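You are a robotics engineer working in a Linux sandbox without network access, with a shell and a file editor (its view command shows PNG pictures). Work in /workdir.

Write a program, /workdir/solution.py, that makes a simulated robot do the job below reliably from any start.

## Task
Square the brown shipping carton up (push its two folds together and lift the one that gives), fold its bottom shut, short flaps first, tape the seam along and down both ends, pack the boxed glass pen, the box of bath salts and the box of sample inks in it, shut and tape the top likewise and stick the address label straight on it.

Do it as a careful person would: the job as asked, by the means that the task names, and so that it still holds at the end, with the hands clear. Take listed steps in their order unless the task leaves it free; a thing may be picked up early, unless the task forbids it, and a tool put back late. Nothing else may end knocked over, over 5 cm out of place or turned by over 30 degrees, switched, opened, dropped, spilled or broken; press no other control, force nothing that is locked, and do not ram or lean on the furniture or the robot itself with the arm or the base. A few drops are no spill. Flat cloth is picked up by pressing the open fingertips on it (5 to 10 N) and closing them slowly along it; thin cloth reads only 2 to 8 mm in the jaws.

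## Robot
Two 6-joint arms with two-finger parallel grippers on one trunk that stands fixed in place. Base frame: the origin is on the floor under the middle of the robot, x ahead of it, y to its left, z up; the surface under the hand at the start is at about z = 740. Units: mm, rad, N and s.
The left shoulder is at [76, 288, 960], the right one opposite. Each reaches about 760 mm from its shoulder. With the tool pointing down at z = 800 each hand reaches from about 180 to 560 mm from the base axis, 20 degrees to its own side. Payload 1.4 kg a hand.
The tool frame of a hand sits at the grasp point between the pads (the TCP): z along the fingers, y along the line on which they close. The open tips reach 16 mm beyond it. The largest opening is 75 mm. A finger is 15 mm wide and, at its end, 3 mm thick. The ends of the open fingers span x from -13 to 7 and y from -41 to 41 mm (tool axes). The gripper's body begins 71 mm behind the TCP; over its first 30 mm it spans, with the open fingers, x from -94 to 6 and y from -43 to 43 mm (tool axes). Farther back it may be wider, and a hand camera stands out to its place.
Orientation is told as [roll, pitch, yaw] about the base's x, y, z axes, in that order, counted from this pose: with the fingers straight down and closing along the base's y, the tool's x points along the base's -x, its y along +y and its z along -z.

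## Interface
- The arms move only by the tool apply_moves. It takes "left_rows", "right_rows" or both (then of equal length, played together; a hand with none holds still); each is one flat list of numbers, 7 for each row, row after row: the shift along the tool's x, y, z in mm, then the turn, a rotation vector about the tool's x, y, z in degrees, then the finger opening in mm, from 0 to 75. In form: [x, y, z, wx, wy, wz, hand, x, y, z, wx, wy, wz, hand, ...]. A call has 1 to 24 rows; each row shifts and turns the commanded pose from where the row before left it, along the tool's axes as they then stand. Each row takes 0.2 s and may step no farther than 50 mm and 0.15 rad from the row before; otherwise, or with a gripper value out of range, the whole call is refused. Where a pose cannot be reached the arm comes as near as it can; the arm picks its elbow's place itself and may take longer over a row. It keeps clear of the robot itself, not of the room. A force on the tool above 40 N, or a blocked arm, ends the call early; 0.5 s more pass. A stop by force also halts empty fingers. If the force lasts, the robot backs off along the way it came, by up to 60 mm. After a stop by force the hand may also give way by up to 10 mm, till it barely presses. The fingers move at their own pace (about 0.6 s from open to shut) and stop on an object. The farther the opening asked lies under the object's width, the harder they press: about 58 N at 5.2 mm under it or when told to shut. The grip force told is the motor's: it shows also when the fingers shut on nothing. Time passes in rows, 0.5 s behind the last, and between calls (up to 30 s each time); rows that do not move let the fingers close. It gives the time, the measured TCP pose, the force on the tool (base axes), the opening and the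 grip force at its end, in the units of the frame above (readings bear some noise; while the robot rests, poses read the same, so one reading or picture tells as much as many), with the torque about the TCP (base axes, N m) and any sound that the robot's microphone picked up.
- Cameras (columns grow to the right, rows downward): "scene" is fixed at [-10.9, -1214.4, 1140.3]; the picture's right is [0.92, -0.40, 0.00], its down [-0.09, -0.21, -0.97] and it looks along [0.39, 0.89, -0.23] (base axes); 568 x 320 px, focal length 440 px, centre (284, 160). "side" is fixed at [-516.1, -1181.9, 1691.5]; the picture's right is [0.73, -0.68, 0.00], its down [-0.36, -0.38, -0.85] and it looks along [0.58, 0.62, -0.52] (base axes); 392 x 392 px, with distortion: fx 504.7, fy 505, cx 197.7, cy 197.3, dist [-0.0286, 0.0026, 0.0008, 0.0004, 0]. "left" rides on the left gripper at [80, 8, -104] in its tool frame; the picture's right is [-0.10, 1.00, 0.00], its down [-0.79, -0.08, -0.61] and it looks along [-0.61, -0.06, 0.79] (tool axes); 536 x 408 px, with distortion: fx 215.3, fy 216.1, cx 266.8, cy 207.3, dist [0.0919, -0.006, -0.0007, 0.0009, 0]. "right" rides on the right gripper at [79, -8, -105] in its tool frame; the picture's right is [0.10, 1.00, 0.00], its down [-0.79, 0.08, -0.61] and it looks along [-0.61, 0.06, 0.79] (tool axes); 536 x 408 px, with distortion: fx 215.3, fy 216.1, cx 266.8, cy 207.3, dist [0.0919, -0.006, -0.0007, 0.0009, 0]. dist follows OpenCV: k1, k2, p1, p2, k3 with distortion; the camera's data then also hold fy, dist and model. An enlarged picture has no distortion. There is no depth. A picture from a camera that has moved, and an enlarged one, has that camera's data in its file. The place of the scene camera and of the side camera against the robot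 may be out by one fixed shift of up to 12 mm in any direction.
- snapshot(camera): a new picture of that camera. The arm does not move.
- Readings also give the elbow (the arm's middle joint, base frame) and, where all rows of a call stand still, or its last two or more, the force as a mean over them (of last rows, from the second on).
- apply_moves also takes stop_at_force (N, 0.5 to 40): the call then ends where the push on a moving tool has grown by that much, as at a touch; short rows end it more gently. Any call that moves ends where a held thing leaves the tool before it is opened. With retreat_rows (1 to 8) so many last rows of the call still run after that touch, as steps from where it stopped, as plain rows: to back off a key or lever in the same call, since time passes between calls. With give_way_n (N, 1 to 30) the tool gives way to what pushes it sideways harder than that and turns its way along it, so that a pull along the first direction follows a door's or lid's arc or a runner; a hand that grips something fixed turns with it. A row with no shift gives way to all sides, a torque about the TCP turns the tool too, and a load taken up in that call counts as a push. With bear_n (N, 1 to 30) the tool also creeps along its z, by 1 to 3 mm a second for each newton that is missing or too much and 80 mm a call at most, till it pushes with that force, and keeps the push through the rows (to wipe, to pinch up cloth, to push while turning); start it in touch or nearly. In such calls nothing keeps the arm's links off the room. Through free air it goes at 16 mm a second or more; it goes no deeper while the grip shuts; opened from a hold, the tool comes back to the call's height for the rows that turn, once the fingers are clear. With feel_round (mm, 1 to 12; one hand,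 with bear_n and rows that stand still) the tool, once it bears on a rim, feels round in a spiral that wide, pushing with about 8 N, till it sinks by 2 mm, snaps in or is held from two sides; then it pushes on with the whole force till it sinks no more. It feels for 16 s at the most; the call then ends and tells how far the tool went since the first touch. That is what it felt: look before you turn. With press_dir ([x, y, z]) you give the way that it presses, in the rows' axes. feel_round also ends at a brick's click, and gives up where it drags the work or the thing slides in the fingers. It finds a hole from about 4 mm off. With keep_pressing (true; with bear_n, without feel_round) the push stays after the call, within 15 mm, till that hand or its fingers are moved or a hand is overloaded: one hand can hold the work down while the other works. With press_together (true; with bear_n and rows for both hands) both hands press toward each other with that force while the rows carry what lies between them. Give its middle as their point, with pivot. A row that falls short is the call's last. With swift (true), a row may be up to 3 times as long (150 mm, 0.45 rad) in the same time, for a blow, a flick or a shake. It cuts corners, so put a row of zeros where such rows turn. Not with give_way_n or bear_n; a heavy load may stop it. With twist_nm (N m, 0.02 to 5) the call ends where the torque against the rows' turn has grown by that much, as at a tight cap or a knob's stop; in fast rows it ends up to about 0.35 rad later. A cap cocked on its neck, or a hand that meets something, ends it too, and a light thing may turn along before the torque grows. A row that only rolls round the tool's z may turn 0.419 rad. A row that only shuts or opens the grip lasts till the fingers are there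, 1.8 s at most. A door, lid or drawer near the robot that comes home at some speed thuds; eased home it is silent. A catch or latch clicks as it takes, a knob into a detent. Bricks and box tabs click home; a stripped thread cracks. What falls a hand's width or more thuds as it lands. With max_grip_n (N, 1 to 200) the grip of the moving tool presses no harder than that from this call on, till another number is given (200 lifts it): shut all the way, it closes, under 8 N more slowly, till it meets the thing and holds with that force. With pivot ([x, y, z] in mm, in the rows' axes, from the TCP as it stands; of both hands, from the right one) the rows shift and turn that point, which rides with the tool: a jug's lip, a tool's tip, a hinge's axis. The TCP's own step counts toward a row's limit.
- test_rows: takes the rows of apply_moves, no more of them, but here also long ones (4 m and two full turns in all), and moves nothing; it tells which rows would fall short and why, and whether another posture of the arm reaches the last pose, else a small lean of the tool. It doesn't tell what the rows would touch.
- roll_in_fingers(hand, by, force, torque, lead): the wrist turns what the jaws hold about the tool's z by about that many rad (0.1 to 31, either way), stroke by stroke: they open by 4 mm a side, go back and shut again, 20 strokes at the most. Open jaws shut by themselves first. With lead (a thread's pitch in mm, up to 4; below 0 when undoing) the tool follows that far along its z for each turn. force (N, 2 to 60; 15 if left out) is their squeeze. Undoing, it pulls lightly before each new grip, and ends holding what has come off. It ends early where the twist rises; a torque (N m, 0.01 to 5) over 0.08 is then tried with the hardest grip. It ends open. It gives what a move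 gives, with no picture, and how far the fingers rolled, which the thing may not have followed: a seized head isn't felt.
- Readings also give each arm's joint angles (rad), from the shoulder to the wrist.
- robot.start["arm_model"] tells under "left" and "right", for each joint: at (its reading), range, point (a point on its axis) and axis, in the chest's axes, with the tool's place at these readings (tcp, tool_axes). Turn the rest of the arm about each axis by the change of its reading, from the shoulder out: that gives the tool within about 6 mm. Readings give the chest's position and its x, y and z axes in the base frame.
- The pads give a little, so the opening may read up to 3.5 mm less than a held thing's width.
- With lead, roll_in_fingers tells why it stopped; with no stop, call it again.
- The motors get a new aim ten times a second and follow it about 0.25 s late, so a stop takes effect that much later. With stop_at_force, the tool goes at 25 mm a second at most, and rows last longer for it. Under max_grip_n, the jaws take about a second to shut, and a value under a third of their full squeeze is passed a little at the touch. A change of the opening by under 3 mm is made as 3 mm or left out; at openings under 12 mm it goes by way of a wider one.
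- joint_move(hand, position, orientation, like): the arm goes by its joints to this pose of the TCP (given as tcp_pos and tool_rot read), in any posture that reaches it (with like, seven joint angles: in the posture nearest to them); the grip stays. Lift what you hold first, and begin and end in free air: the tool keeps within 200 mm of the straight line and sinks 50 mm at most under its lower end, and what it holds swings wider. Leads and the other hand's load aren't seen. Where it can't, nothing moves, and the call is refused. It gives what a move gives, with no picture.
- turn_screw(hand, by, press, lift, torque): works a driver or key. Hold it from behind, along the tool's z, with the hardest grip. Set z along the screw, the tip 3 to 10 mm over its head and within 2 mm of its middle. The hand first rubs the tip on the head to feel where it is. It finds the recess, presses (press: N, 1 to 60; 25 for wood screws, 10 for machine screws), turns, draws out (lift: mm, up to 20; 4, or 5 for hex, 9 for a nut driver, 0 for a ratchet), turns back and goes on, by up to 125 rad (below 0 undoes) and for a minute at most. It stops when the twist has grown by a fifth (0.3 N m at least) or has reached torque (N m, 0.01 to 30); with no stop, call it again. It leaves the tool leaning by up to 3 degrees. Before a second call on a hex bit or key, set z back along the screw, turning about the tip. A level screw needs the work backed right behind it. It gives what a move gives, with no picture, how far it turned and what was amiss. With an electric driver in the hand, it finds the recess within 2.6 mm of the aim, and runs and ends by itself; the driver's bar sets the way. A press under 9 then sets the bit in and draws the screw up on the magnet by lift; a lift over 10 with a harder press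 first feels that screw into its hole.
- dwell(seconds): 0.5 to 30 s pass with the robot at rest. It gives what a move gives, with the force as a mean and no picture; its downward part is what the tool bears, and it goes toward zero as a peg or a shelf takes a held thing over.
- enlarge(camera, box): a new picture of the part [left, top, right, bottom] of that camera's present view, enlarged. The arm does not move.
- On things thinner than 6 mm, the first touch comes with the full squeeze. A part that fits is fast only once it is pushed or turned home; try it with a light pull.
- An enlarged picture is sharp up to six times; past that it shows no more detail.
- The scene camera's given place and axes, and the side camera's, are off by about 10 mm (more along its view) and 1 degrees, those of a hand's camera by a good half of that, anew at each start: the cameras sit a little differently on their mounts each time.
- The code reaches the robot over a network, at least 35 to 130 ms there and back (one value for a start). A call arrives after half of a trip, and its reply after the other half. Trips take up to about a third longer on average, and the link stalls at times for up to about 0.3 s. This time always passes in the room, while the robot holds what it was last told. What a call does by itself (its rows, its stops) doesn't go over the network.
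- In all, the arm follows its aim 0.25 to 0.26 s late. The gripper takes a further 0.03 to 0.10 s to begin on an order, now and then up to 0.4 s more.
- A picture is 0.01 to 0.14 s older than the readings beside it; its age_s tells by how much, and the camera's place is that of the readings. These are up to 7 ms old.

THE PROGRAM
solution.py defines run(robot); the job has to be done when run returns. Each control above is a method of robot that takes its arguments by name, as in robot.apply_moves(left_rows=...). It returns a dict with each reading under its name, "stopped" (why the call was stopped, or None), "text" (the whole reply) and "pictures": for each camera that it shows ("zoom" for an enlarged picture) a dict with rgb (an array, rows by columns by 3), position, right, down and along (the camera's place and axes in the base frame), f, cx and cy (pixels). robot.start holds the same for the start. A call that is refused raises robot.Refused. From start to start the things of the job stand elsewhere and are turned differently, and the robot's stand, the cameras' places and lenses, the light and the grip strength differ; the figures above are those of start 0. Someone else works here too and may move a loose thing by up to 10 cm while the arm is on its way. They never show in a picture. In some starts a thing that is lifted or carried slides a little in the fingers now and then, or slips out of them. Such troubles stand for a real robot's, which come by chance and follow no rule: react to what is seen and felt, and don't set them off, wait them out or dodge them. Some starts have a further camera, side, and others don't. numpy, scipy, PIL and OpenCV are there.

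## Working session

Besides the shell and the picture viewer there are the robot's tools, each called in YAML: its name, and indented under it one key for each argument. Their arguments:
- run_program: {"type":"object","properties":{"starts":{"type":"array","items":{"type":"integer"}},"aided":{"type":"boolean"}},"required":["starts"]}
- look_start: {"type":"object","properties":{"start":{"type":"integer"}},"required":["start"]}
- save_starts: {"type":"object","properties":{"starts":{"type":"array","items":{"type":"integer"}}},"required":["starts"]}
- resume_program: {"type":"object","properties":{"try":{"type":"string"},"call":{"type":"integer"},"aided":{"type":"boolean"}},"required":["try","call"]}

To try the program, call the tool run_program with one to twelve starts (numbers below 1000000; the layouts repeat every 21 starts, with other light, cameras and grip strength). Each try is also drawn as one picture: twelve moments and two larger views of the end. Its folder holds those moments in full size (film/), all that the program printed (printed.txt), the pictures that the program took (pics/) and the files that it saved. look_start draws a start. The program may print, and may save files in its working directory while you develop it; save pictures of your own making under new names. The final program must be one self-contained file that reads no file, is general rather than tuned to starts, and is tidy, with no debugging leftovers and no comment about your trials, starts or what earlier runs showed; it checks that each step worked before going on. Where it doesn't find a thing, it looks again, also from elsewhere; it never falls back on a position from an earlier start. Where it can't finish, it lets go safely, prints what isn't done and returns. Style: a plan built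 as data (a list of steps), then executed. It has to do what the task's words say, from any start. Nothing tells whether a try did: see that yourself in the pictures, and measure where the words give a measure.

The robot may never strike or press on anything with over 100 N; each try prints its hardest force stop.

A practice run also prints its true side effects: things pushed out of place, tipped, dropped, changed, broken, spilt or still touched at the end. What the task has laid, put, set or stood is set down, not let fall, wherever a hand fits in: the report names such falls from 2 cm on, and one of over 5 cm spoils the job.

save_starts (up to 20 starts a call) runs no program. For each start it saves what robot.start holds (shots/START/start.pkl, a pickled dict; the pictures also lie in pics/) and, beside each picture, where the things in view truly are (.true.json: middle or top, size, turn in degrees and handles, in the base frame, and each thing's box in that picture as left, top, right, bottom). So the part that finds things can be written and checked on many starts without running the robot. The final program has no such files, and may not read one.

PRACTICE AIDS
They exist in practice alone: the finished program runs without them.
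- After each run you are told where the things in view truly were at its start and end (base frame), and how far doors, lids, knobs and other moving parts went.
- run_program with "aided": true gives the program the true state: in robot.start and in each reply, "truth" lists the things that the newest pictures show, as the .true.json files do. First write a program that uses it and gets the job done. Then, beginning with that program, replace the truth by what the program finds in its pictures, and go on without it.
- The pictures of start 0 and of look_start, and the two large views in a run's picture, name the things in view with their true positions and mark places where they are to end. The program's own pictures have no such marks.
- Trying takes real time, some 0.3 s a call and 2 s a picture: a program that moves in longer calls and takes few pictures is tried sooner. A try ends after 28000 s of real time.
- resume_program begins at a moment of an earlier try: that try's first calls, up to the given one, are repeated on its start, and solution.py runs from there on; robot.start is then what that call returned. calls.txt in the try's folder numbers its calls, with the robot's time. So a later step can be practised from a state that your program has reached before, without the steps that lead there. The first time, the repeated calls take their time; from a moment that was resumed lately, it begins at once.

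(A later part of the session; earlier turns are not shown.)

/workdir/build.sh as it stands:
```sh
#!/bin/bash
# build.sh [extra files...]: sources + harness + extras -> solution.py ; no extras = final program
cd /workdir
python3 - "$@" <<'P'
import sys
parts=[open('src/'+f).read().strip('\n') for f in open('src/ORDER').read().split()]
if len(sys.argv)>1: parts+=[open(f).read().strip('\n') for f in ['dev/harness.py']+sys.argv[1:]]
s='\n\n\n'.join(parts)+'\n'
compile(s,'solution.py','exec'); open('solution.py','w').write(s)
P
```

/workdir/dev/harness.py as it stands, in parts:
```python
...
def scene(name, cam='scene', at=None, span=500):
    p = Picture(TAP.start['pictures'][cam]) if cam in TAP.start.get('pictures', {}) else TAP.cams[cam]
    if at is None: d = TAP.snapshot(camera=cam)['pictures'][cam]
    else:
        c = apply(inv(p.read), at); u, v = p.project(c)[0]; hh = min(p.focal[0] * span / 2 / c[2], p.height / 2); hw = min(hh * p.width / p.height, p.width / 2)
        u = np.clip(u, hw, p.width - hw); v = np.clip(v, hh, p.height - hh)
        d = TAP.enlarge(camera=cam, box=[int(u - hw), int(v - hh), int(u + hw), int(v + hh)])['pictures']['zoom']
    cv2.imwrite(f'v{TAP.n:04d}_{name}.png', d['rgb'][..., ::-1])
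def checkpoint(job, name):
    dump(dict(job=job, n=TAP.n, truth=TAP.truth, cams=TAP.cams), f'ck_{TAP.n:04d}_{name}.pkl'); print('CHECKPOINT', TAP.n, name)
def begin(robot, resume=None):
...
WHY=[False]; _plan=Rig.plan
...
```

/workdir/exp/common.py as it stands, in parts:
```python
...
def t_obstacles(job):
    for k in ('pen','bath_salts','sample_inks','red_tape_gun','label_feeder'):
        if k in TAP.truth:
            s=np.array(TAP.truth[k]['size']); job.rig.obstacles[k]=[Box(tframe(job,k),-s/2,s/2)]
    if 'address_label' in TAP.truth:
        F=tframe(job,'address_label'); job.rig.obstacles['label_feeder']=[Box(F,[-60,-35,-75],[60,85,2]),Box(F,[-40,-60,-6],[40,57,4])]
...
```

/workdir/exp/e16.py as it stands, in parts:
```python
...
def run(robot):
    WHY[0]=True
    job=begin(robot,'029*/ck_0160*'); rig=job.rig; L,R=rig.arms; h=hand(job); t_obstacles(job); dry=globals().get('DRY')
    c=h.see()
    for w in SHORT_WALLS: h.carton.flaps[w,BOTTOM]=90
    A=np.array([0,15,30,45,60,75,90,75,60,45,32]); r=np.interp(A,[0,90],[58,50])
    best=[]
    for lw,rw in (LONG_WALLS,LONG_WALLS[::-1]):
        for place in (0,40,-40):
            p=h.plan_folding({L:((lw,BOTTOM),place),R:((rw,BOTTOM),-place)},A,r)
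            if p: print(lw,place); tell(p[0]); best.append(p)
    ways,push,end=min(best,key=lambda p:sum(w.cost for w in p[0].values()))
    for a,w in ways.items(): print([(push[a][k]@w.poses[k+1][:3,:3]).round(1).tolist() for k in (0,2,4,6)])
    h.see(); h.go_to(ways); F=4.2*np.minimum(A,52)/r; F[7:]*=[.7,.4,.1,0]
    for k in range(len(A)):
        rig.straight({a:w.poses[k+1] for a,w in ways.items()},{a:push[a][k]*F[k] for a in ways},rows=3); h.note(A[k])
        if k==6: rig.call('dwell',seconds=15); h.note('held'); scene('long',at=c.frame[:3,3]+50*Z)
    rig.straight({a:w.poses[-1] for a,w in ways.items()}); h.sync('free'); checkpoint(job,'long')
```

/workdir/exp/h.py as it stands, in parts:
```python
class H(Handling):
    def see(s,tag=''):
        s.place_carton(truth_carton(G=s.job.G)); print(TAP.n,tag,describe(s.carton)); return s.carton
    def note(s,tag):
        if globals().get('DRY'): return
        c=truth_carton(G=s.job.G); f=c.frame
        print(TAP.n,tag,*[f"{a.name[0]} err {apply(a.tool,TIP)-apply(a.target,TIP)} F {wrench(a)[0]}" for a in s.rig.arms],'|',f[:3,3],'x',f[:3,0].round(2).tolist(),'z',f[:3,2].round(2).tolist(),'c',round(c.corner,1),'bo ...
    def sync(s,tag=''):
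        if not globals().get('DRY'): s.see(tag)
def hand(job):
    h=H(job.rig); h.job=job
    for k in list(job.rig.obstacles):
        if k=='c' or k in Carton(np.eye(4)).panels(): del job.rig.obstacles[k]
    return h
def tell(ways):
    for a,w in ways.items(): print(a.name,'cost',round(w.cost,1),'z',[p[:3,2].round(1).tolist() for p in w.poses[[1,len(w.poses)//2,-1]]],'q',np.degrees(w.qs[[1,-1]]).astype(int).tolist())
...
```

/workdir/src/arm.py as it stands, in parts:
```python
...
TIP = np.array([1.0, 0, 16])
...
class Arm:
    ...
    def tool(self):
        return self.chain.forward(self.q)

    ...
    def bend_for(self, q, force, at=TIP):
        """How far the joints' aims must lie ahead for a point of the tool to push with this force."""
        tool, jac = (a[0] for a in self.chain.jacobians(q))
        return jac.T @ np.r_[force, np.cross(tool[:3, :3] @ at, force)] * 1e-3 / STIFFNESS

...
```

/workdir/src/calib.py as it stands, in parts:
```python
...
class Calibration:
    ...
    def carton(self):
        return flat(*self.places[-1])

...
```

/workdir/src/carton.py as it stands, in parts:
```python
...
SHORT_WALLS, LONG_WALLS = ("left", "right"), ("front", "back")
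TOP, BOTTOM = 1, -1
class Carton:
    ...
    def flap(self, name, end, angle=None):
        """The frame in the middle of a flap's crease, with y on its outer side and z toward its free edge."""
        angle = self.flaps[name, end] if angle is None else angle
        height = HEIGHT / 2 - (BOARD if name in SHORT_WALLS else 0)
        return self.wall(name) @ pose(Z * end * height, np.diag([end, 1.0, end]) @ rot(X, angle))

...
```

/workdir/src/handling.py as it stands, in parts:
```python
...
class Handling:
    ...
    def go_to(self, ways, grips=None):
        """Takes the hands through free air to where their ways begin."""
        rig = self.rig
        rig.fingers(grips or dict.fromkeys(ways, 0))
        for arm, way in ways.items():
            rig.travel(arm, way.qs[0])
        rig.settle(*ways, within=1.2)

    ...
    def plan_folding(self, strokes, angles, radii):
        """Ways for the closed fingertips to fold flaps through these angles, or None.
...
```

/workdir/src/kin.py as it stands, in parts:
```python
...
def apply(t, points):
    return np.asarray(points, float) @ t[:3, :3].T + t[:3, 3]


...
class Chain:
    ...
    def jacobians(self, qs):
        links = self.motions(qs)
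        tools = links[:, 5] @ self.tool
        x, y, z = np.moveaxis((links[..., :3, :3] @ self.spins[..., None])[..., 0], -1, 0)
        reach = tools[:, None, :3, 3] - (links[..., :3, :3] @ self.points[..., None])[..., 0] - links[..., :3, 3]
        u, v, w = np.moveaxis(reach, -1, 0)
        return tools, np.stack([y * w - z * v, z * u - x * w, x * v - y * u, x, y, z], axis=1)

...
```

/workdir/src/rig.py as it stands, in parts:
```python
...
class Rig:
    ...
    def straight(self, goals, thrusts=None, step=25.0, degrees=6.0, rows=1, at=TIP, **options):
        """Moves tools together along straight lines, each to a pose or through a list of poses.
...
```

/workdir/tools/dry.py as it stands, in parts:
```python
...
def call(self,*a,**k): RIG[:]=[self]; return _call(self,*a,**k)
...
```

resume_program:
  try: "029_start4"
  call: 160
  aided: true

```text
start 4: the program ran to its end; ended at 512 s after 37 calls; force stops 0; side effects: none; picture: runs/031_start4/film.png
truly, at the start (base frame, mm): brown shipping carton middle [353.0, -154.0, 742.0], turned -77.0 degrees; boxed glass pen middle [313.0, 116.0, 756.0], turned 73.0 degrees; brown shipping carton inside top [305.0, -165.0, 818.0], turned -77.0 degrees; box of bath salts middle [478.0, 219.0, 760.0], turned -14.0 degrees; box of sample inks middle [436.0, 91.0, 762.0], turned -161.0 degrees; address label middle [581.0, 65.0, 815.0], turned -85.0 degrees; brown shipping carton left wall middle [344.0, -115.0, 748.0], turned to 2.0 degrees (shut 90.0, open 0.0); brown shipping carton front bottom flap middle [262.0, -175.0, 742.0], turned to 0.0 degrees (shut 90.0, open 0.0); brown shipping carton back wall middle [386.0, -301.0, 751.0], turned to 178.0 degrees (shut 90.0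, open 0.0); brown shipping carton left bottom flap middle [257.0, -135.0, 748.0], turned to 0.0 degrees (shut 90.0, open 0.0); brown shipping carton back bottom flap middle [295.0, -321.0, 751.0], turned to 0.0 degrees (shut 90.0, open 0.0); brown shipping carton front top flap middle [445.0, -134.0, 742.0], turned to 0.0 degrees (shut 90.0, open 0.0); brown shipping carton left top flap middle [432.0, -95.0, 748.0], turned to 0.0 degrees (shut 90.0, open 0.0); brown shipping carton right wall middle [395.0, -340.0, 744.0], turned to 2.0 degrees (shut 90.0, open 0.0); brown shipping carton back top flap middle [478.0, -280.0, 751.0], turned to 0.0 degrees (shut 90.0, open 0.0); brown shipping carton right bottom flap middle [307.0, -359.0, 744.0], turned to -0.0 degrees (shut 90.0, open 0.0)
truly, at the end (base frame, mm): brown shipping carton middle [340.0, -191.0, 871.0], turned -86.0 degrees; boxed glass pen middle [295.0, 322.0, 756.0], turned 79.0 degrees; brown shipping carton inside top [417.0, -185.0, 921.0], turned -86.0 degrees; box of bath salts middle [502.0, 368.0, 760.0], turned -1.0 degrees; box of sample inks middle [412.0, 321.0, 762.0], turned -151.0 degrees; address label middle [581.0, 65.0, 815.0], turned -85.0 degrees; brown shipping carton left bottom flap middle [412.0, -104.0, 924.0], turned to 88.4 degrees (shut 90.0, open 0.0); brown shipping carton right bottom flap middle [421.0, -261.0, 925.0], turned to 87.9 degrees (shut 90.0, open 0.0); brown shipping carton front bottom flap middle [339.0, -191.0, 965.0], turned to -1.5 degrees (shut 90.0, open 0.0); brown shipping carton back bottom flap middle [494.0, -174.0, 965.0], turned to -1.4 degrees (shut 90.0, open 0.0); brown shipping carton left wall middle [408.0, -66.0, 871.0], turned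 to 92.2 degrees (shut 90.0, open 0.0); brown shipping carton right wall middle [425.0, -299.0, 871.0], turned to 92.2 degrees (shut 90.0, open 0.0); brown shipping carton back wall middle [493.0, -174.0, 871.0], turned to 87.8 degrees (shut 90.0, open 0.0); brown shipping carton left top flap middle [408.0, -66.0, 782.0], turned to 0.8 degrees (shut 90.0, open 0.0); brown shipping carton right top flap middle [425.0, -299.0, 782.0], turned to 0.0 degrees (shut 90.0, open 0.0); brown shipping carton front top flap middle [340.0, -191.0, 778.0], turned to -0.0 degrees (shut 90.0, open 0.0)
truly, parts that move: brown shipping carton left wall turns from 90 (shut) to 0 (open) degrees: 2 at the start, 2 to 92.4 on the way, 92.2 at the end; brown shipping carton front bottom flap turns from 90 (shut) to 0 (open) degrees: 0 at the start, -1.5 to 0 on the way, -1.5 at the end; brown shipping carton back wall turns from 90 (shut) to 0 (open) degrees: 178 at the start, 87.6 to 178 on the way, 87.8 at the end; brown shipping carton left bottom flap turns from 90 (shut) to 0 (open) degrees: 0 at the start, 0 to 145.6 on the way, 88.4 at the end; brown shipping carton back bottom flap turns from 90 (shut) to 0 (open) degrees: 0 at the start, -1.5 to 0 on the way, -1.4 at the end; brown shipping carton front top flap turns from 90 (shut) to 0 (open) degrees: 0 at the start, 0 to 0 on the way, -0 at the end; brown shipping carton left top flap turns from 90 (shut) to 0 (open) degrees: 0 at the start, 0 to 0.8 on the way, 0.8 at the end; brown shipping carton right wall turns from 90 (shut) to 0 (open) degrees: 2 at the start, 2 to 92.4 on the way, 92.2 at the end
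, 0.0, -1.0] corner 92.4 bot(f,r,b,l) [-1.5 77.1 -1.5 79.5] top [-0.   0.   0.   0.8]
168 135 l err [-2.6  2.5 -6.2] F [-0.5  2.6 -0.9] r err [-1.8 -1.5 -3. ] F [ 0.5 -2.  -1.4] | [ 418.7 -174.3  871.4] x [0.09, -1.0, -0.0] z [-0.0, 0.0, -1.0] c 92.3 bot [ -2 137  -2 140] top [0 0 1 1]
169 held l err [-2.6  2.5 -6.2] F [-0.5  2.6 -0.9] r err [-2.4 -1.5 -3.5] F [ 0.5 -2.1 -1.1] | [ 418.7 -174.3  871.4] x [0.09, -1.0, 0.0] z [-0.0, -0.0, -1.0] c 92.3 bot [ -2 137  -2 141] top [0 0 1 1]
171 free at [ 418.7 -174.4  871.4] x [0.09, -1.0, -0.0] z [-0.0, 0.0, -1.0] corner 92.3 bot(f,r,b,l) [-1.5 80.8 -1.5 82.9] top [-0.   0.   0.9  0.8]
172 later at [ 418.7 -174.4  871.4] x [0.09, -1.0, -0.0] z [-0.0, 0.0, -1.0] corner 92.3 bot(f,r,b,l) [-1.5 80.8 -1.5 82.9] top [-0.   0.   0.9  0.8]
172  at [ 418.7 -174.4  871.4] x [0.09, -1.0, -0.0] z [-0.0, 0.0, -1.0] corner 92.3 bot(f,r,b,l) [-1.5 80.8 -1.5 82.9] top [-0.   0.   0.9  0.8]
180 135 l err [-3.5  2.2 -8.3] F [-0.2  2.3 -1.1] r err [-0.4 -2.6 -1.2] F [ 0.4 -1.7 -2.2] | [ 418.7 -174.4  871.4] x [0.09, -1.0, 0.0] z [-0.0, -0.0, -1.0] c 92.2 bot [ -2 137  -2 142] top [0 0 1 1]
182 held l err [-2.8  4.2 -6.9] F [-0.4  2.  -1.3] r err [-3.1 -4.4 -4.8] F [ 0.3 -1.5 -1. ] | [ 418.7 -174.4  871.4] x [0.09, -1.0, 0.0] z [-0.0, -0.0, -1.0] c 92.2 bot [ -2 140  -2 143] top [0 0 1 1]
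184 free at [ 418.7 -174.3  871.4] x [0.09, -1.0, 0.0] z [-0.0, -0.0, -1.0] corner 92.2 bot(f,r,b,l) [-1.5 84.9 -1.5 86.8] top [-0.   0.   0.9  0.8]
185 later at [ 418.7 -174.3  871.4] x [0.09, -1.0, 0.0] z [-0.0, -0.0, -1.0] corner 92.2 bot(f,r,b,l) [-1.5 84.9 -1.5 86.8] top [-0.   0.   0.9  0.8]
185  at [ 418.7 -174.3  871.4] x [0.09, -1.0, 0.0] z [-0.0, -0.0, -1.0] corner 92.2 bot(f,r,b,l) [-1.5 84.9 -1.5 86.8] top [-0.   0.   0.9  0.8]
193 146 l err [0.5 3.4 0.9] F [-0.3  2.1 -2.2] r err [-0.  -1.9  0.2] F [ 0.4 -2.2 -2.2] | [ 418.8 -174.3  871.4] x [0.09, -1.0, 0.0] z [-0.0, -0.0, -1.0] c 92.2 bot [ -2 145  -2 146] top [0 0 1 1]
194 held l err [-0.1  2.4  0.6] F [-0.1  2.2 -2.3] r err [ 0.4 -1.9 -0.1] F [ 0.4 -2.2 -2.2] | [ 418.8 -174.3  871.4] x [0.09, -1.0, 0.0] z [-0.0, -0.0, -1.0] c 92.2 bot [ -2 145  -1 146] top [0 0 1 1]
196 free at [ 418.7 -174.3  871.4] x [0.09, -1.0, 0.0] z [-0.0, -0.0, -1.0] corner 92.2 bot(f,r,b,l) [-1.5 87.9 -1.4 88.4] top [-0.   0.   0.9  0.8]
197 later at [ 418.7 -174.3  871.4] x [0.09, -1.0, 0.0] z [-0.0, -0.0, -1.0] corner 92.2 bot(f,r,b,l) [-1.5 87.9 -1.4 88.4] top [-0.   0.   0.9  0.8]
CHECKPOINT 197 short
```

```bash
cd /workdir
sed -i "s/029\*\/ck_0160\*/031*\/ck_0197*/; s/F=4.2\*np.minimum(A,52)\/r/F=2.2*np.minimum(A,66)\/r/; s/for place in (0,40,-40)/for place in (0,-40,-70)/; s/A=np.array(\[0,15,30,45,60,75,90,75,60,45,32\])/A=np.array([0,15,30,45,60,75,90,80,70,58,46])/; s/seconds=15/seconds=10/" exp/e16.py && ./build.sh exp/common.py exp/h.py exp/e16.py && python3 tools/dry.py 4
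```

```text
197  at [ 418.7 -174.3  871.4] x [0.09, -1.0, 0.0] z [-0.0, -0.0, -1.0] corner 92.2 bot(f,r,b,l) [-1.5 87.9 -1.4 88.4] top [-0.   0.   0.9  0.8]
  no plan right 13 layers: 0:reach(-30) 1:reach(-31) 2:0['touched']
  no plan right 13 layers: 0:reach(-30) 1:reach(-31)
  no plan right 13 layers: 0:reach(-30) 1:reach(-31) 2:-5['arm']
  no plan right 13 layers: 0:reach(-30) 1:reach(-31) 2:2['touched']
  no plan right 13 layers: 0:reach(-30) 1:reach(-31) 2:reach(-2)
  no plan right 13 layers: 0:reach(-30) 1:reach(-31) 2:reach(-2)
back 0
left cost 45.0 z [[-0.1, -1.0, -0.2], [0.3, -0.6, -0.7], [0.3, -0.6, -0.7]] q [[29, 72, 29, 21, 25, 81], [40, 48, 48, 42, 75, 75]]
right cost 4.8 z [[0.8, 0.2, -0.6], [0.8, 0.2, -0.6], [0.8, 0.2, -0.6]] q [[19, -36, 142, 21, 96, 50], [17, -27, 140, 14, 94, 48]]
back -40
left cost 30.6 z [[-0.1, -1.0, -0.2], [0.3, -0.6, -0.7], [0.3, -0.6, -0.7]] q [[26, 64, 41, 22, 22, 54], [39, 45, 48, 45, 75, 29]]
right cost 4.3 z [[0.7, -0.1, -0.7], [0.7, -0.1, -0.7], [0.7, -0.1, -0.7]] q [[40, -17, 123, 41, 122, 62], [36, -11, 121, 35, 120, 58]]
back -70
left cost 27.2 z [[-0.1, -1.0, -0.2], [0.1, -0.5, -0.8], [0.1, -0.5, -0.8]] q [[23, 59, 49, 23, 20, 50], [32, 47, 46, 62, 65, 91]]
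right cost 5.2 z [[0.8, 0.2, -0.6], [0.8, 0.2, -0.6], [0.8, 0.2, -0.6]] q [[39, -28, 137, 20, 111, 62], [34, -20, 136, 14, 108, 59]]
[[1.0, -0.1, 0.2], [0.8, 0.4, 0.3], [0.3, 0.7, 0.7], [-0.2, 0.5, 0.8]]
[[-0.5, 0.3, 0.8], [-0.1, 0.0, 1.0], [0.2, -0.3, 0.9], [0.6, -0.6, 0.6]]
197  at [ 418.7 -174.3  871.4] x [0.09, -1.0, 0.0] z [-0.0, -0.0, -1.0] corner 92.2 bot(f,r,b,l) [-1.5 87.9 -1.4 88.4] top [-0.   0.   0.9  0.8]
CHECKPOINT 214 long
dry ok: robot s 25 cpu s 8
```

resume_program:
  try: "031_start4"
  call: 197
  aided: true

```text
start 4: the program ran to its end; ended at 562 s after 21 calls; force stops 0; side effects: po carton back bottom is still touched; po carton front bottom is still touched; picture: runs/032_start4/film.png
truly, at the start (base frame, mm): brown shipping carton middle [353.0, -154.0, 742.0], turned -77.0 degrees; boxed glass pen middle [313.0, 116.0, 756.0], turned 73.0 degrees; brown shipping carton inside top [305.0, -165.0, 818.0], turned -77.0 degrees; box of bath salts middle [478.0, 219.0, 760.0], turned -14.0 degrees; box of sample inks middle [436.0, 91.0, 762.0], turned -161.0 degrees; address label middle [581.0, 65.0, 815.0], turned -85.0 degrees; brown shipping carton left wall middle [344.0, -115.0, 748.0], turned to 2.0 degrees (shut 90.0, open 0.0); brown shipping carton front bottom flap middle [262.0, -175.0, 742.0], turned to 0.0 degrees (shut 90.0, open 0.0); brown shipping carton back wall middle [386.0, -301.0, 751.0], turned to 178.0 degrees (shut 90.0, open 0.0); brown shipping carton left bottom flap middle [257.0, -135.0, 748.0], turned to 0.0 degrees (shut 90.0, open 0.0); brown shipping carton back bottom flap middle [295.0, -321.0, 751.0], turned to 0.0 degrees (shut 90.0, open 0.0); brown shipping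 carton front top flap middle [445.0, -134.0, 742.0], turned to 0.0 degrees (shut 90.0, open 0.0); brown shipping carton left top flap middle [432.0, -95.0, 748.0], turned to 0.0 degrees (shut 90.0, open 0.0); brown shipping carton right wall middle [395.0, -340.0, 744.0], turned to 2.0 degrees (shut 90.0, open 0.0); brown shipping carton back top flap middle [478.0, -280.0, 751.0], turned to 0.0 degrees (shut 90.0, open 0.0); brown shipping carton right bottom flap middle [307.0, -359.0, 744.0], turned to -0.0 degrees (shut 90.0, open 0.0)
truly, at the end (base frame, mm): brown shipping carton middle [379.0, -190.0, 871.0], turned -79.0 degrees; boxed glass pen middle [295.0, 322.0, 756.0], turned 79.0 degrees; brown shipping carton inside top [454.0, -176.0, 921.0], turned -79.0 degrees; box of bath salts middle [502.0, 368.0, 760.0], turned -1.0 degrees; box of sample inks middle [412.0, 321.0, 762.0], turned -151.0 degrees; address label middle [581.0, 65.0, 815.0], turned -85.0 degrees; brown shipping carton front bottom flap middle [380.0, -190.0, 965.0], turned to 1.5 degrees (shut 90.0, open 0.0); brown shipping carton left bottom flap middle [438.0, -102.0, 924.0], turned to 88.2 degrees (shut 90.0, open 0.0); brown shipping carton back bottom flap middle [506.0, -172.0, 956.0], turned to 40.3 degrees (shut 90.0, open 0.0); brown shipping carton left wall middle [432.0, -64.0, 871.0], turned to 87.4 degrees (shut 90.0, open 0.0); brown shipping carton back wall middle [531.0, -167.0, 871.0], turned to 92.6 degrees (shut 90.0, open 0.0); brown shipping carton right bottom flap middle [471.0, -256.0, 924.0], turned to 88.7 degrees (shut 90.0, open 0.0); brown shipping carton front top flap middle [379.0, -190.0, 778.0], turned to -0.1 degrees (shut 90.0, open 0.0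); brown shipping carton left top flap middle [432.0, -65.0, 782.0], turned to 0.8 degrees (shut 90.0, open 0.0); brown shipping carton right wall middle [477.0, -293.0, 871.0], turned to 87.4 degrees (shut 90.0, open 0.0); brown shipping carton back top flap middle [530.0, -167.0, 778.0], turned to 1.0 degrees (shut 90.0, open 0.0)
truly, parts that move: brown shipping carton left wall turns from 90 (shut) to 0 (open) degrees: 2 at the start, 2 to 92.4 on the way, 87.4 at the end; brown shipping carton front bottom flap turns from 90 (shut) to 0 (open) degrees: 0 at the start, -1.5 to 8 on the way, 1.5 at the end; brown shipping carton back wall turns from 90 (shut) to 0 (open) degrees: 178 at the start, 87.6 to 178 on the way, 92.6 at the end; brown shipping carton left bottom flap turns from 90 (shut) to 0 (open) degrees: 0 at the start, 0 to 145.6 on the way, 88.2 at the end; brown shipping carton back bottom flap turns from 90 (shut) to 0 (open) degrees: 0 at the start, -1.5 to 64.1 on the way, 40.3 at the end; brown shipping carton front top flap turns from 90 (shut) to 0 (open) degrees: 0 at the start, -6.7 to 0 on the way, -0.1 at the end; brown shipping carton left top flap turns from 90 (shut) to 0 (open) degrees: 0 at the start, 0 to 0.8 on the way, 0.8 at the end; brown shipping carton right wall turns from 90 (shut) to 0 (open) degrees: 2 at the start, 2 to 92.4 on the way, 87.4 at the end
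3  1.1] | [ 418.7 -174.3  871.4] x [0.09, -1.0, -0.0] z [0.0, 0.0, -1.0] c 92.1 bot [-1 88 -1 88] top [0 0 1 1]
206 15 l err [11.3  4.9 -0.6] F [-2.7 -0.8 -0.4] r err [-10.4  -0.2 -11.1] F [2.8 0.2 0.1] | [ 420.6 -175.1  871.4] x [0.1, -0.99, -0.0] z [-0.0, 0.0, -1.0] c 92.0 bot [ 6 88  5 88] top [0 0 1 1]
207 30 l err [23.   7.1  2. ] F [-5.3 -0.9 -1.7] r err [-21.1  -0.7 -22. ] F [ 5.7  0.5 -0.5] | [ 426.4 -176.   871.4] x [0.13, -0.99, -0.0] z [0.0, 0.0, -1.0] c 91.8 bot [ 8 88 10 88] top [0 0 1 1]
208 45 l err [36.3 15.7  4.9] F [-6.5 -3.2 -2.4] r err [-28.8  -9.7 -32.9] F [5.9 1.2 0.2] | [ 437.9 -171.8  871.4] x [0.24, -0.97, -0.0] z [-0.0, -0.0, -1.0] c 87.4 bot [ 4 88 12 88] top [0 0 1 1]
209 60 l err [44.5 16.7 13.7] F [-6.6 -3.8 -5.1] r err [-32.1 -10.7 -32.9] F [ 8.7  2.7 -3.7] | [ 441.8 -171.9  871.4] x [0.23, -0.97, -0.0] z [0.0, 0.0, -1.0] c 87.4 bot [ 2 88 17 88] top [-3  0  3  1]
210 75 l err [51.5 14.7 22.9] F [-6.3 -4.2 -6.4] r err [-25.4  -7.1 -21.5] F [ 9.8  3.7 -7.5] | [ 451.9 -170.2  871.1] x [0.21, -0.98, -0.0] z [-0.0, -0.0, -1.0] c 87.4 bot [ 2 88 30 88] top [-6  0  7  1]
211 90 l err [51.3 13.9 24.2] F [-5.3 -4.2 -6.5] r err [-16.   -3.6 -10.6] F [ 8.9  3.9 -8.8] | [ 461.8 -168.1  870.9] x [0.19, -0.98, -0.0] z [-0.0, -0.0, -1.0] c 87.4 bot [ 2 89 53 88] top [-7  0 10  1]
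212 held l err [48.9 12.7 21.8] F [-5.3 -3.5 -5.8] r err [-15.7  -3.4 -10.3] F [ 8.8  3.8 -8.7] | [ 462.  -168.2  870.8] x [0.19, -0.98, -0.0] z [-0.0, -0.0, -1.0] c 87.4 bot [ 2 89 57 88] top [-7  0 10  1]
214 80 l err [26.7  3.4 20.4] F [-3.5 -1.3 -3.6] r err [-16.9  -4.1 -18.8] F [ 2.7  0.4 -0.9] | [ 461.  -168.3  871.4] x [0.19, -0.98, -0.0] z [-0.0, -0.0, -1.0] c 87.4 bot [ 2 89 64 88] top [-4  0  2  1]
215 70 l err [19.8  2.4 12.7] F [-3.1 -0.4 -1.9] r err [-18.3  -5.3 -23.1] F [ 1.2 -0.4  2.1] | [ 458.  -169.1  871.3] x [0.19, -0.98, -0.0] z [-0.0, 0.0, -1.0] c 87.5 bot [ 2 89 63 88] top [-1  0  0  1]
216 58 l err [14.5  1.4 11.5] F [-2.1 -0.3 -0.8] r err [ -9.5  -2.2 -11.6] F [1.9 0.5 0.4] | [ 461.5 -168.1  871.3] x [0.19, -0.98, -0.0] z [-0.0, 0.0, -1.0] c 87.4 bot [ 2 89 56 88] top [-1  0  2  1]
217 46 l err [11.6 -0.8  8.9] F [-1.4 -0.2 -1. ] r err [-4.5 -0.6 -4.8] F [ 0.1 -0.1  0.9] | [ 461.4 -169.5  871.4] x [0.18, -0.98, -0.0] z [0.0, 0.0, -1.0] c 87.4 bot [ 2 89 52 88] top [0 0 1 1]
218 free at [ 456.9 -169.9  871.3] x [0.21, -0.98, -0.0] z [0.0, 0.0, -1.0] corner 87.4 bot(f,r,b,l) [ 1.5 88.7 40.3 88.2] top [-0.1  0.   1.   0.8]
CHECKPOINT 218 long
```

```bash
cd /workdir && cut -c1-200 runs/029_start4/printed.txt | head -14; echo; cut -c1-200 runs/032_start4/printed.txt | sed -n 17,24p; ls runs/032_start4; cat runs/029_start4/calls.txt | tail -24 | cut -c1-120
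```

```text
138  at [ 416.3 -171.6  871.4] x [0.09, -1.0, -0.0] z [-0.0, 0.0, -1.0] corner 95.5 bot(f,r,b,l) [0.2 0.  0.  0. ] top [0.3 0.  0.  0.8]
left cost 10.7 z [[0.1, -0.5, -0.8], [0.1, -0.5, -0.8], [0.1, -0.5, -0.8]] q [[40, 32, 62, 60, 68, -35], [44, 44, 47, 60, 70, -31]]
right cost 13.7 z [[0.4, 0.7, -0.6], [0.0, 0.5, -0.9], [0.2, 0.7, -0.7]] q [[-18, 10, 98, 60, 34, -76], [-4, 13, 96, 62, 47, -78]]
[[-0.8, 0.0, 0.5], [-0.2, 0.0, 1.0], [0.5, -0.0, 0.8], [1.0, -0.0, 0.3]]
[[-0.4, 0.6, 0.7], [0.0, 0.3, 1.0], [0.5, 0.0, 0.9], [0.9, -0.1, 0.4]]
145 0 l err [ 0.9  0.9 -2.8] F [-0.9  0.8  1.7] r err [ 0.7 -0.6  0.8] F [ 0.9  0.7 -0.9] | [ 416.2 -171.3  871.4] x [0.09, -1.0, -0.0] z [-0.0, 0.0, -1.0] c 95.2 bot [0 0 0 0] top [0 0 0 1]
146 15 l err [-0.3 10.2 -4.7] F [ 0.1 -2.4 -0.5] r err [ 3.3 -6.9  0.3] F [ 0.4  3.2 -1.8] | [ 416.2 -171.3  871.5] x [0.09, -1.0, 0.0] z [-0.0, -0.0, -1.0] c 95.2 bot [0 9 0 8] top [0 0 0 1]
147 30 l err [-0.9 18.2 -6.5] F [ 0.4 -4.4 -1.3] r err [ 4.  -8.   2.5] F [ 1.3  4.7 -3.8] | [ 416.5 -171.3  871.5] x [0.09, -1.0, -0.0] z [0.0, 0.0, -1.0] c 95.2 bot [ 0 21  0 17] top [0 0 0 1]
148 45 l err [-0.3 18.4 -2.8] F [ 0.6 -4.9 -3.1] r err [ 3.7 -3.5  2.5] F [ 0.1  3.5 -4.5] | [ 417.  -172.1  871.5] x [0.09, -1.0, 0.0] z [-0.0, -0.0, -1.0] c 94.8 bot [-1 40  0 32] top [0 0 0 1]
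149 60 l err [ 0.5 16.2  3.4] F [ 0.6 -4.6 -4.7] r err [ 4.8 -5.8  6.3] F [ 0.6  4.1 -6.3] | [ 417.8 -173.6  871.4] x [0.08, -1.0, 0.0] z [0.0, -0.0, -1.0] c 94.5 bot [-2 50 -1 44] top [0 0 0 1]
150 75 l err [ 1.5 11.8  3.4] F [ 0.3 -3.2 -4.4] r err [ 5.1 -2.3  7.5] F [-0.   2.  -6.7] | [ 418.5 -173.5  871.4] x [0.08, -1.0, -0.0] z [-0.0, -0.0, -1.0] c 93.8 bot [-3 65 -2 62] top [0 0 0 1]
151 90 l err [0.7 7.6 3.5] F [ 0.5 -2.1 -4.9] r err [6.6 0.2 2.9] F [-0.5  0.4 -4.3] | [ 418.8 -174.4  871.5] x [0.09, -1.0, -0.0] z [-0.0, 0.0, -1.0] c 92.4 bot [-2 86 -2 83] top [0 0 0 1]
152 105 l err [4.4 0.8 0.1] F [-1.   1.  -1.9] r err [5.5 0.9 2.3] F [-0.3 -0.6 -3.4] | [ 418.6 -174.4  871.4] x [0.09, -1.0, -0.0] z [-0.0, 0.0, -1.0] c 92.4 bot [ -2 100  -2 105] top [0 0 0 1]
153 118 l err [ 2.4 -1.5 -0.9] F [-1.1  2.3 -1.1] r err [1.7 0.9 0.4] F [ 0.2 -1.3 -2.4] | [ 418.7 -174.4  871.4] x [0.09, -1.0, -0.0] z [-0.0, 0.0, -1.0] c 92.4 bot [ -2 114  -2 118] top [0 0 0 1]

[[1.0, -0.1, 0.2], [0.8, 0.4, 0.3], [0.3, 0.7, 0.7], [-0.2, 0.5, 0.8]]
[[-0.5, 0.3, 0.8], [-0.1, 0.0, 1.0], [0.2, -0.3, 0.9], [0.6, -0.6, 0.6]]
197  at [ 418.7 -174.3  871.4] x [0.09, -1.0, 0.0] z [-0.0, -0.0, -1.0] corner 92.2 bot(f,r,b,l) [-1.5 87.9 -1.4 88.4] top [-0.   0.   0.9  0.8]
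205 0 l err [3.8 1.7 0.9] F [-0.7 -0.3 -0.4] r err [-2.  -0.2 -4.4] F [-0.5 -0.3  1.1] | [ 418.7 -174.3  871.4] x [0.09, -1.0, -0.0] z [0.0, 0.0, -1.0] c 92.1 bot [-1 88 -1 88] top [0 0 1 1]
206 15 l err [11.3  4.9 -0.6] F [-2.7 -0.8 -0.4] r err [-10.4  -0.2 -11.1] F [2.8 0.2 0.1] | [ 420.6 -175.1  871.4] x [0.1, -0.99, -0.0] z [-0.0, 0.0, -1.0] c 92.0 bot [ 6 88  5 88] top [0 0 1 1]
207 30 l err [23.   7.1  2. ] F [-5.3 -0.9 -1.7] r err [-21.1  -0.7 -22. ] F [ 5.7  0.5 -0.5] | [ 426.4 -176.   871.4] x [0.13, -0.99, -0.0] z [0.0, 0.0, -1.0] c 91.8 bot [ 8 88 10 88] top [0 0 1 1]
208 45 l err [36.3 15.7  4.9] F [-6.5 -3.2 -2.4] r err [-28.8  -9.7 -32.9] F [5.9 1.2 0.2] | [ 437.9 -171.8  871.4] x [0.24, -0.97, -0.0] z [-0.0, -0.0, -1.0] c 87.4 bot [ 4 88 12 88] top [0 0 1 1]
209 60 l err [44.5 16.7 13.7] F [-6.6 -3.8 -5.1] r err [-32.1 -10.7 -32.9] F [ 8.7  2.7 -3.7] | [ 441.8 -171.9  871.4] x [0.23, -0.97, -0.0] z [0.0, 0.0, -1.0] c 87.4 bot [ 2 88 17 88] top [-3  0  3  
calls.txt
ck_0218_long.pkl
film
film.png
pics
printed.txt
solution.py
v0213_long.png
137 306.8 s apply_moves
138 309.1 s apply_moves
139 312.6 s apply_moves
140 316.4 s apply_moves
141 322.2 s apply_moves
142 324.2 s apply_moves
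143 325.1 s apply_moves
144 325.9 s apply_moves
145 327.1 s apply_moves
146 328.4 s apply_moves
147 329.7 s apply_moves
148 331.0 s apply_moves
149 332.3 s apply_moves
150 333.8 s apply_moves
151 335.0 s apply_moves
152 336.3 s apply_moves
153 337.6 s apply_moves
154 338.8 s apply_moves
155 354.4 s dwell
156 355.8 s apply_moves
157 357.1 s apply_moves
158 358.5 s apply_moves
159 359.7 s apply_moves
160 361.2 s apply_moves
```

View /workdir/runs/032_start4/v0213_long.png

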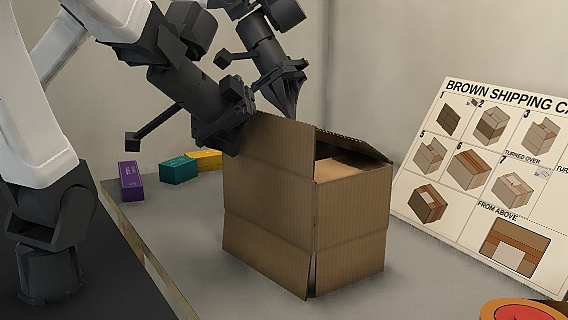

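```bash
cd /workdir
cat > exp/e18.py <<'E'
def give(arm,n):
    jac=arm.chain.jacobians(arm.goal); tool,jac=jac[0][0],jac[1][0]
    dq=arm.bend_for(arm.goal,n); v=jac@dq
    return n@(v[:3]+np.cross(v[3:],tool[:3,:3]@TIP))
def run(robot):
    WHY[0]=True
    job=begin(robot,'029*/ck_0160*'); rig=job.rig; L,R=rig.arms; h=hand(job); t_obstacles(job); dry=globals().get('DRY')
    c=h.see()
    for w in SHORT_WALLS: h.carton.flaps[w,BOTTOM]=90
    A=np.array([0,8,16,26,38,50,62,76,90,80,70,60,48]); r=np.interp(A,[0,90],[60,54])
    ways,push,end=h.plan_folding({L:(('back',BOTTOM),-20),R:(('front',BOTTOM),20)},A,r); tell(ways)
    h.see(); h.go_to(ways); F=np.interp(A,[0,16,30,50,90],[0,330,480,480,300])/r; F[9:]=F[8]*np.array([.7,.4,.1,0])
    extra={a:0. for a in ways}
    for k in range(len(A)):
        for t in range(3):
            rig.straight({a:w.poses[k+1] for a,w in ways.items()},{a:push[a][k]*(F[k]+extra[a]*(1 if k<9 else F[k]/F[8])) for a in ways},rows=3)
            lag={a:(apply(a.target,TIP)-apply(a.tool,TIP))@push[a][k] for a in ways}
            h.note(f'{A[k]} {F[k]+extra[L]:.1f} {F[k]+extra[R]:.1f}')
            if k==0 or k>8: break
            for a in ways: extra[a]=np.clip(extra[a]+0.6*lag[a]/give(a,push[a][k]),-F[k],7)
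            if max(lag.values())<7: break
        if k==8: rig.call('dwell',seconds=10); h.note('held'); scene('long',at=c.frame[:3,3]+50*Z)
    rig.straight({a:w.poses[-1] for a,w in ways.items()}); h.sync('free'); checkpoint(job,'long')
E
./build.sh exp/common.py exp/h.py exp/e18.py && python3 tools/dry.py 4
```

```text
160  at [ 418.6 -174.4  871.4] x [0.09, -1.0, -0.0] z [-0.0, 0.0, -1.0] corner 92.4 bot(f,r,b,l) [-1.5 77.1 -1.5 79.5] top [-0.   0.   0.   0.8]
left cost 38.0 z [[-0.1, -1.0, -0.2], [0.2, -0.8, -0.6], [0.3, -0.6, -0.7]] q [[28, 66, 40, 19, 23, 79], [40, 46, 48, 44, 75, 52]]
right cost 4.7 z [[0.8, 0.2, -0.6], [0.8, 0.2, -0.6], [0.8, 0.2, -0.6]] q [[29, -32, 138, 22, 104, 33], [25, -23, 136, 15, 101, 31]]
160  at [ 418.6 -174.4  871.4] x [0.09, -1.0, -0.0] z [-0.0, 0.0, -1.0] corner 92.4 bot(f,r,b,l) [-1.5 77.1 -1.5 79.5] top [-0.   0.   0.   0.8]
CHECKPOINT 183 long
dry ok: robot s 29 cpu s 2
```

resume_program:
  try: "029_start4"
  call: 160
  aided: true

```text
start 4: the program ran to its end; ended at 420 s after 33 calls; force stops 0; side effects: po carton back bottom is still touched; po carton front bottom is still touched; picture: runs/033_start4/film.png
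truly, at the start (base frame, mm): brown shipping carton middle [353.0, -154.0, 742.0], turned -77.0 degrees; boxed glass pen middle [313.0, 116.0, 756.0], turned 73.0 degrees; brown shipping carton inside top [305.0, -165.0, 818.0], turned -77.0 degrees; box of bath salts middle [478.0, 219.0, 760.0], turned -14.0 degrees; box of sample inks middle [436.0, 91.0, 762.0], turned -161.0 degrees; address label middle [581.0, 65.0, 815.0], turned -85.0 degrees; brown shipping carton left wall middle [344.0, -115.0, 748.0], turned to 2.0 degrees (shut 90.0, open 0.0); brown shipping carton front bottom flap middle [262.0, -175.0, 742.0], turned to 0.0 degrees (shut 90.0, open 0.0); brown shipping carton back wall middle [386.0, -301.0, 751.0], turned to 178.0 degrees (shut 90.0, open 0.0); brown shipping carton left bottom flap middle [257.0, -135.0, 748.0], turned to 0.0 degrees (shut 90.0, open 0.0); brown shipping carton back bottom flap middle [295.0, -321.0, 751.0], turned to 0.0 degrees (shut 90.0, open 0.0); brown shipping carton front top flap middle [445.0, -134.0, 742.0], turned to 0.0 degrees (shut 90.0, open 0.0); brown shipping carton left top flap middle [432.0, -95.0, 748.0], turned to 0.0 degrees (shut 90.0, open 0.0); brown shipping carton right wall middle [395.0, -340.0, 744.0], turned to 2.0 degrees (shut 90.0, open 0.0); brown shipping carton back top flap middle [478.0, -280.0, 751.0], turned to 0.0 degrees (shut 90.0, open 0.0); brown shipping carton right bottom flap middle [307.0, -359.0, 744.0], turned to -0.0 degrees (shut 90.0, open 0.0)
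truly, at the end (base frame, mm): brown shipping carton middle [365.0, -199.0, 872.0], turned -76.0 degrees; boxed glass pen middle [295.0, 322.0, 756.0], turned 79.0 degrees; brown shipping carton inside top [439.0, -180.0, 921.0], turned -76.0 degrees; box of bath salts middle [502.0, 368.0, 760.0], turned -1.0 degrees; box of sample inks middle [412.0, 321.0, 762.0], turned -151.0 degrees; address label middle [581.0, 65.0, 815.0], turned -85.0 degrees; brown shipping carton front bottom flap middle [367.0, -198.0, 965.0], turned to 3.2 degrees (shut 90.0, open 0.0); brown shipping carton back bottom flap middle [495.0, -171.0, 959.0], turned to 32.5 degrees (shut 90.0, open 0.0); brown shipping carton left bottom flap middle [419.0, -106.0, 929.0], turned to 81.6 degrees (shut 90.0, open 0.0); brown shipping carton back wall middle [515.0, -166.0, 871.0], turned to 92.2 degrees (shut 90.0, open 0.0); brown shipping carton right bottom flap middle [461.0, -259.0, 924.0], turned to 88.1 degrees (shut 90.0, open 0.0); brown shipping carton left wall middle [411.0, -69.0, 871.0], turned to 87.8 degrees (shut 90.0, open 0.0); brown shipping carton right wall middle [469.0, -296.0, 871.0], turned to 87.8 degrees (shut 90.0, open 0.0); brown shipping carton front top flap middle [365.0, -199.0, 778.0], turned to 1.1 degrees (shut 90.0, open 0.0); brown shipping carton back top flap middle [509.0, -168.0, 777.0], turned to 8.7 degrees (shut 90.0, open 0.0); brown shipping carton left top flap middle [411.0, -70.0, 781.0], turned to 0.4 degrees (shut 90.0, open 0.0)
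truly, parts that move: brown shipping carton left wall turns from 90 (shut) to 0 (open) degrees: 2 at the start, 2 to 92.4 on the way, 87.8 at the end; brown shipping carton front bottom flap turns from 90 (shut) to 0 (open) degrees: 0 at the start, -1.5 to 13.5 on the way, 3.2 at the end; brown shipping carton back wall turns from 90 (shut) to 0 (open) degrees: 178 at the start, 87.6 to 178 on the way, 92.2 at the end; brown shipping carton left bottom flap turns from 90 (shut) to 0 (open) degrees: 0 at the start, 0 to 85.3 on the way, 81.6 at the end; brown shipping carton back bottom flap turns from 90 (shut) to 0 (open) degrees: 0 at the start, -1.5 to 40.8 on the way, 32.5 at the end; brown shipping carton front top flap turns from 90 (shut) to 0 (open) degrees: 0 at the start, -7.5 to 4.5 on the way, 1.1 at the end; brown shipping carton left top flap turns from 90 (shut) to 0 (open) degrees: 0 at the start, 0 to 0.8 on the way, 0.4 at the end; brown shipping carton right wall turns from 90 (shut) to 0 (open) degrees: 2 at the start, 2 to 92.4 on the way, 87.8 at the end
.4  1.9] F [ -8.2  -9.8 -17.5] r err [-42.3 -20.1 -34.4] F [ 13.9   4.6 -10.2] | [ 425.  -168.7  871.3] x [0.21, -0.98, -0.0] z [-0.0, 0.0, -1.0] c 90.2 bot [ 3 81 20 82] top [0 0 3 1]
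182 62 14.6 2.3 l err [35.3 27.7  0.9] F [ -8.1  -9.8 -17.3] r err [-42.1 -19.5 -34.1] F [13.2  4.6 -8.1] | [ 425.6 -168.7  871.3] x [0.21, -0.98, -0.0] z [-0.0, 0.0, -1.0] c 90.2 bot [ 3 82 22 83] top [0 0 3 1]
183 76 13.6 -0.9 l err [53.6 43.   4. ] F [ -6.7  -9.6 -18. ] r err [-35.6 -17.6 -22.9] F [ 16.1   6.1 -10.5] | [ 435.9 -166.4  870.6] x [0.21, -0.98, -0.0] z [-0.0, 0.0, -1.0] c 90.2 bot [ 2 82 25 84] top [-8  0 11  1]
184 76 13.6 0.0 l err [48.4 41.7 -1.9] F [ -7.   -8.2 -16. ] r err [-31.2 -16.5 -22.1] F [13.7  5.4 -8.9] | [ 439.9 -165.7  870.4] x [0.21, -0.98, -0.0] z [-0.01, -0.0, -1.0] c 89.7 bot [ 2 86 36 85] top [-6  0 13  1]
185 76 13.6 0.0 l err [49.  42.3 -2.1] F [ -7.1  -8.2 -15.9] r err [-30.9 -16.3 -22.9] F [12.6  5.  -7.7] | [ 440.6 -165.6  870.4] x [0.21, -0.98, -0.0] z [-0.01, -0.0, -1.0] c 89.7 bot [ 2 86 38 85] top [-6  0 13  1]
186 90 12.6 -1.1 l err [65.2 41.4  5.8] F [ -7.   -5.7 -12.9] r err [-21.8 -10.4 -10.8] F [13.9  5.2 -9.1] | [ 451.  -161.7  869.3] x [0.23, -0.97, -0.0] z [-0.03, -0.01, -1.0] c 87.5 bot [ 1 88 40 83] top [-1  0 19  0]
187 held l err [64.9 41.7  5. ] F [ -7.1  -5.6 -12.7] r err [-21.4 -10.2 -10.5] F [13.7  5.1 -8.9] | [ 450.9 -161.7  869.3] x [0.23, -0.97, -0.0] z [-0.03, -0.01, -1.0] c 87.4 bot [ 1 88 41 83] top [-2  0 19  0]
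189 80 10.9 -1.7 l err [59.9 40.4 -2.6] F [-9.3 -4.7 -7.3] r err [-25.8 -11.5 -20. ] F [ 8.2  3.  -3.6] | [ 447.3 -162.5  869.9] x [0.23, -0.97, -0.0] z [-0.02, -0.0, -1.0] c 87.4 bot [ 0 88 41 83] top [ 1  0 16  0]
190 70 9.2 -3.3 l err [52.5 36.5 -6.6] F [-8.5 -4.6 -3.6] r err [-29.  -13.1 -27.9] F [ 6.   2.2 -0.3] | [ 442.  -164.5  870.9] x [0.23, -0.97, -0.0] z [-0.01, -0.0, -1.0] c 87.4 bot [ 0 88 38 83] top [ 3  0 11  0]
191 60 7.6 -5.0 l err [41.8 25.5 -0.8] F [-5.9 -3.6 -1.4] r err [-30.4 -17.5 -33.9] F [4.2 2.3 2.4] | [ 437.3 -168.4  872. ] x [0.23, -0.97, -0.01] z [-0.01, 0.01, -1.0] c 87.4 bot [ 0 88 32 83] top [1 0 8 0]
192 48 7.0 -5.6 l err [34.  17.   5.3] F [-4.7 -1.9 -0.5] r err [-23.2 -14.2 -27.1] F [2.8 1.7 2.5] | [ 439.6 -172.8  882.1] x [0.35, -0.93, -0.07] z [-0.08, 0.05, -1.0] c 87.4 bot [ 0 88 32 83] top [1 0 8 0]
193 free at [ 442.  -174.   871.1] x [0.26, -0.96, 0.0] z [-0.0, -0.0, -1.0] corner 87.8 bot(f,r,b,l) [ 3.2 88.1 32.5 81.6] top [1.1 0.  8.7 0.4]
CHECKPOINT 193 long
```

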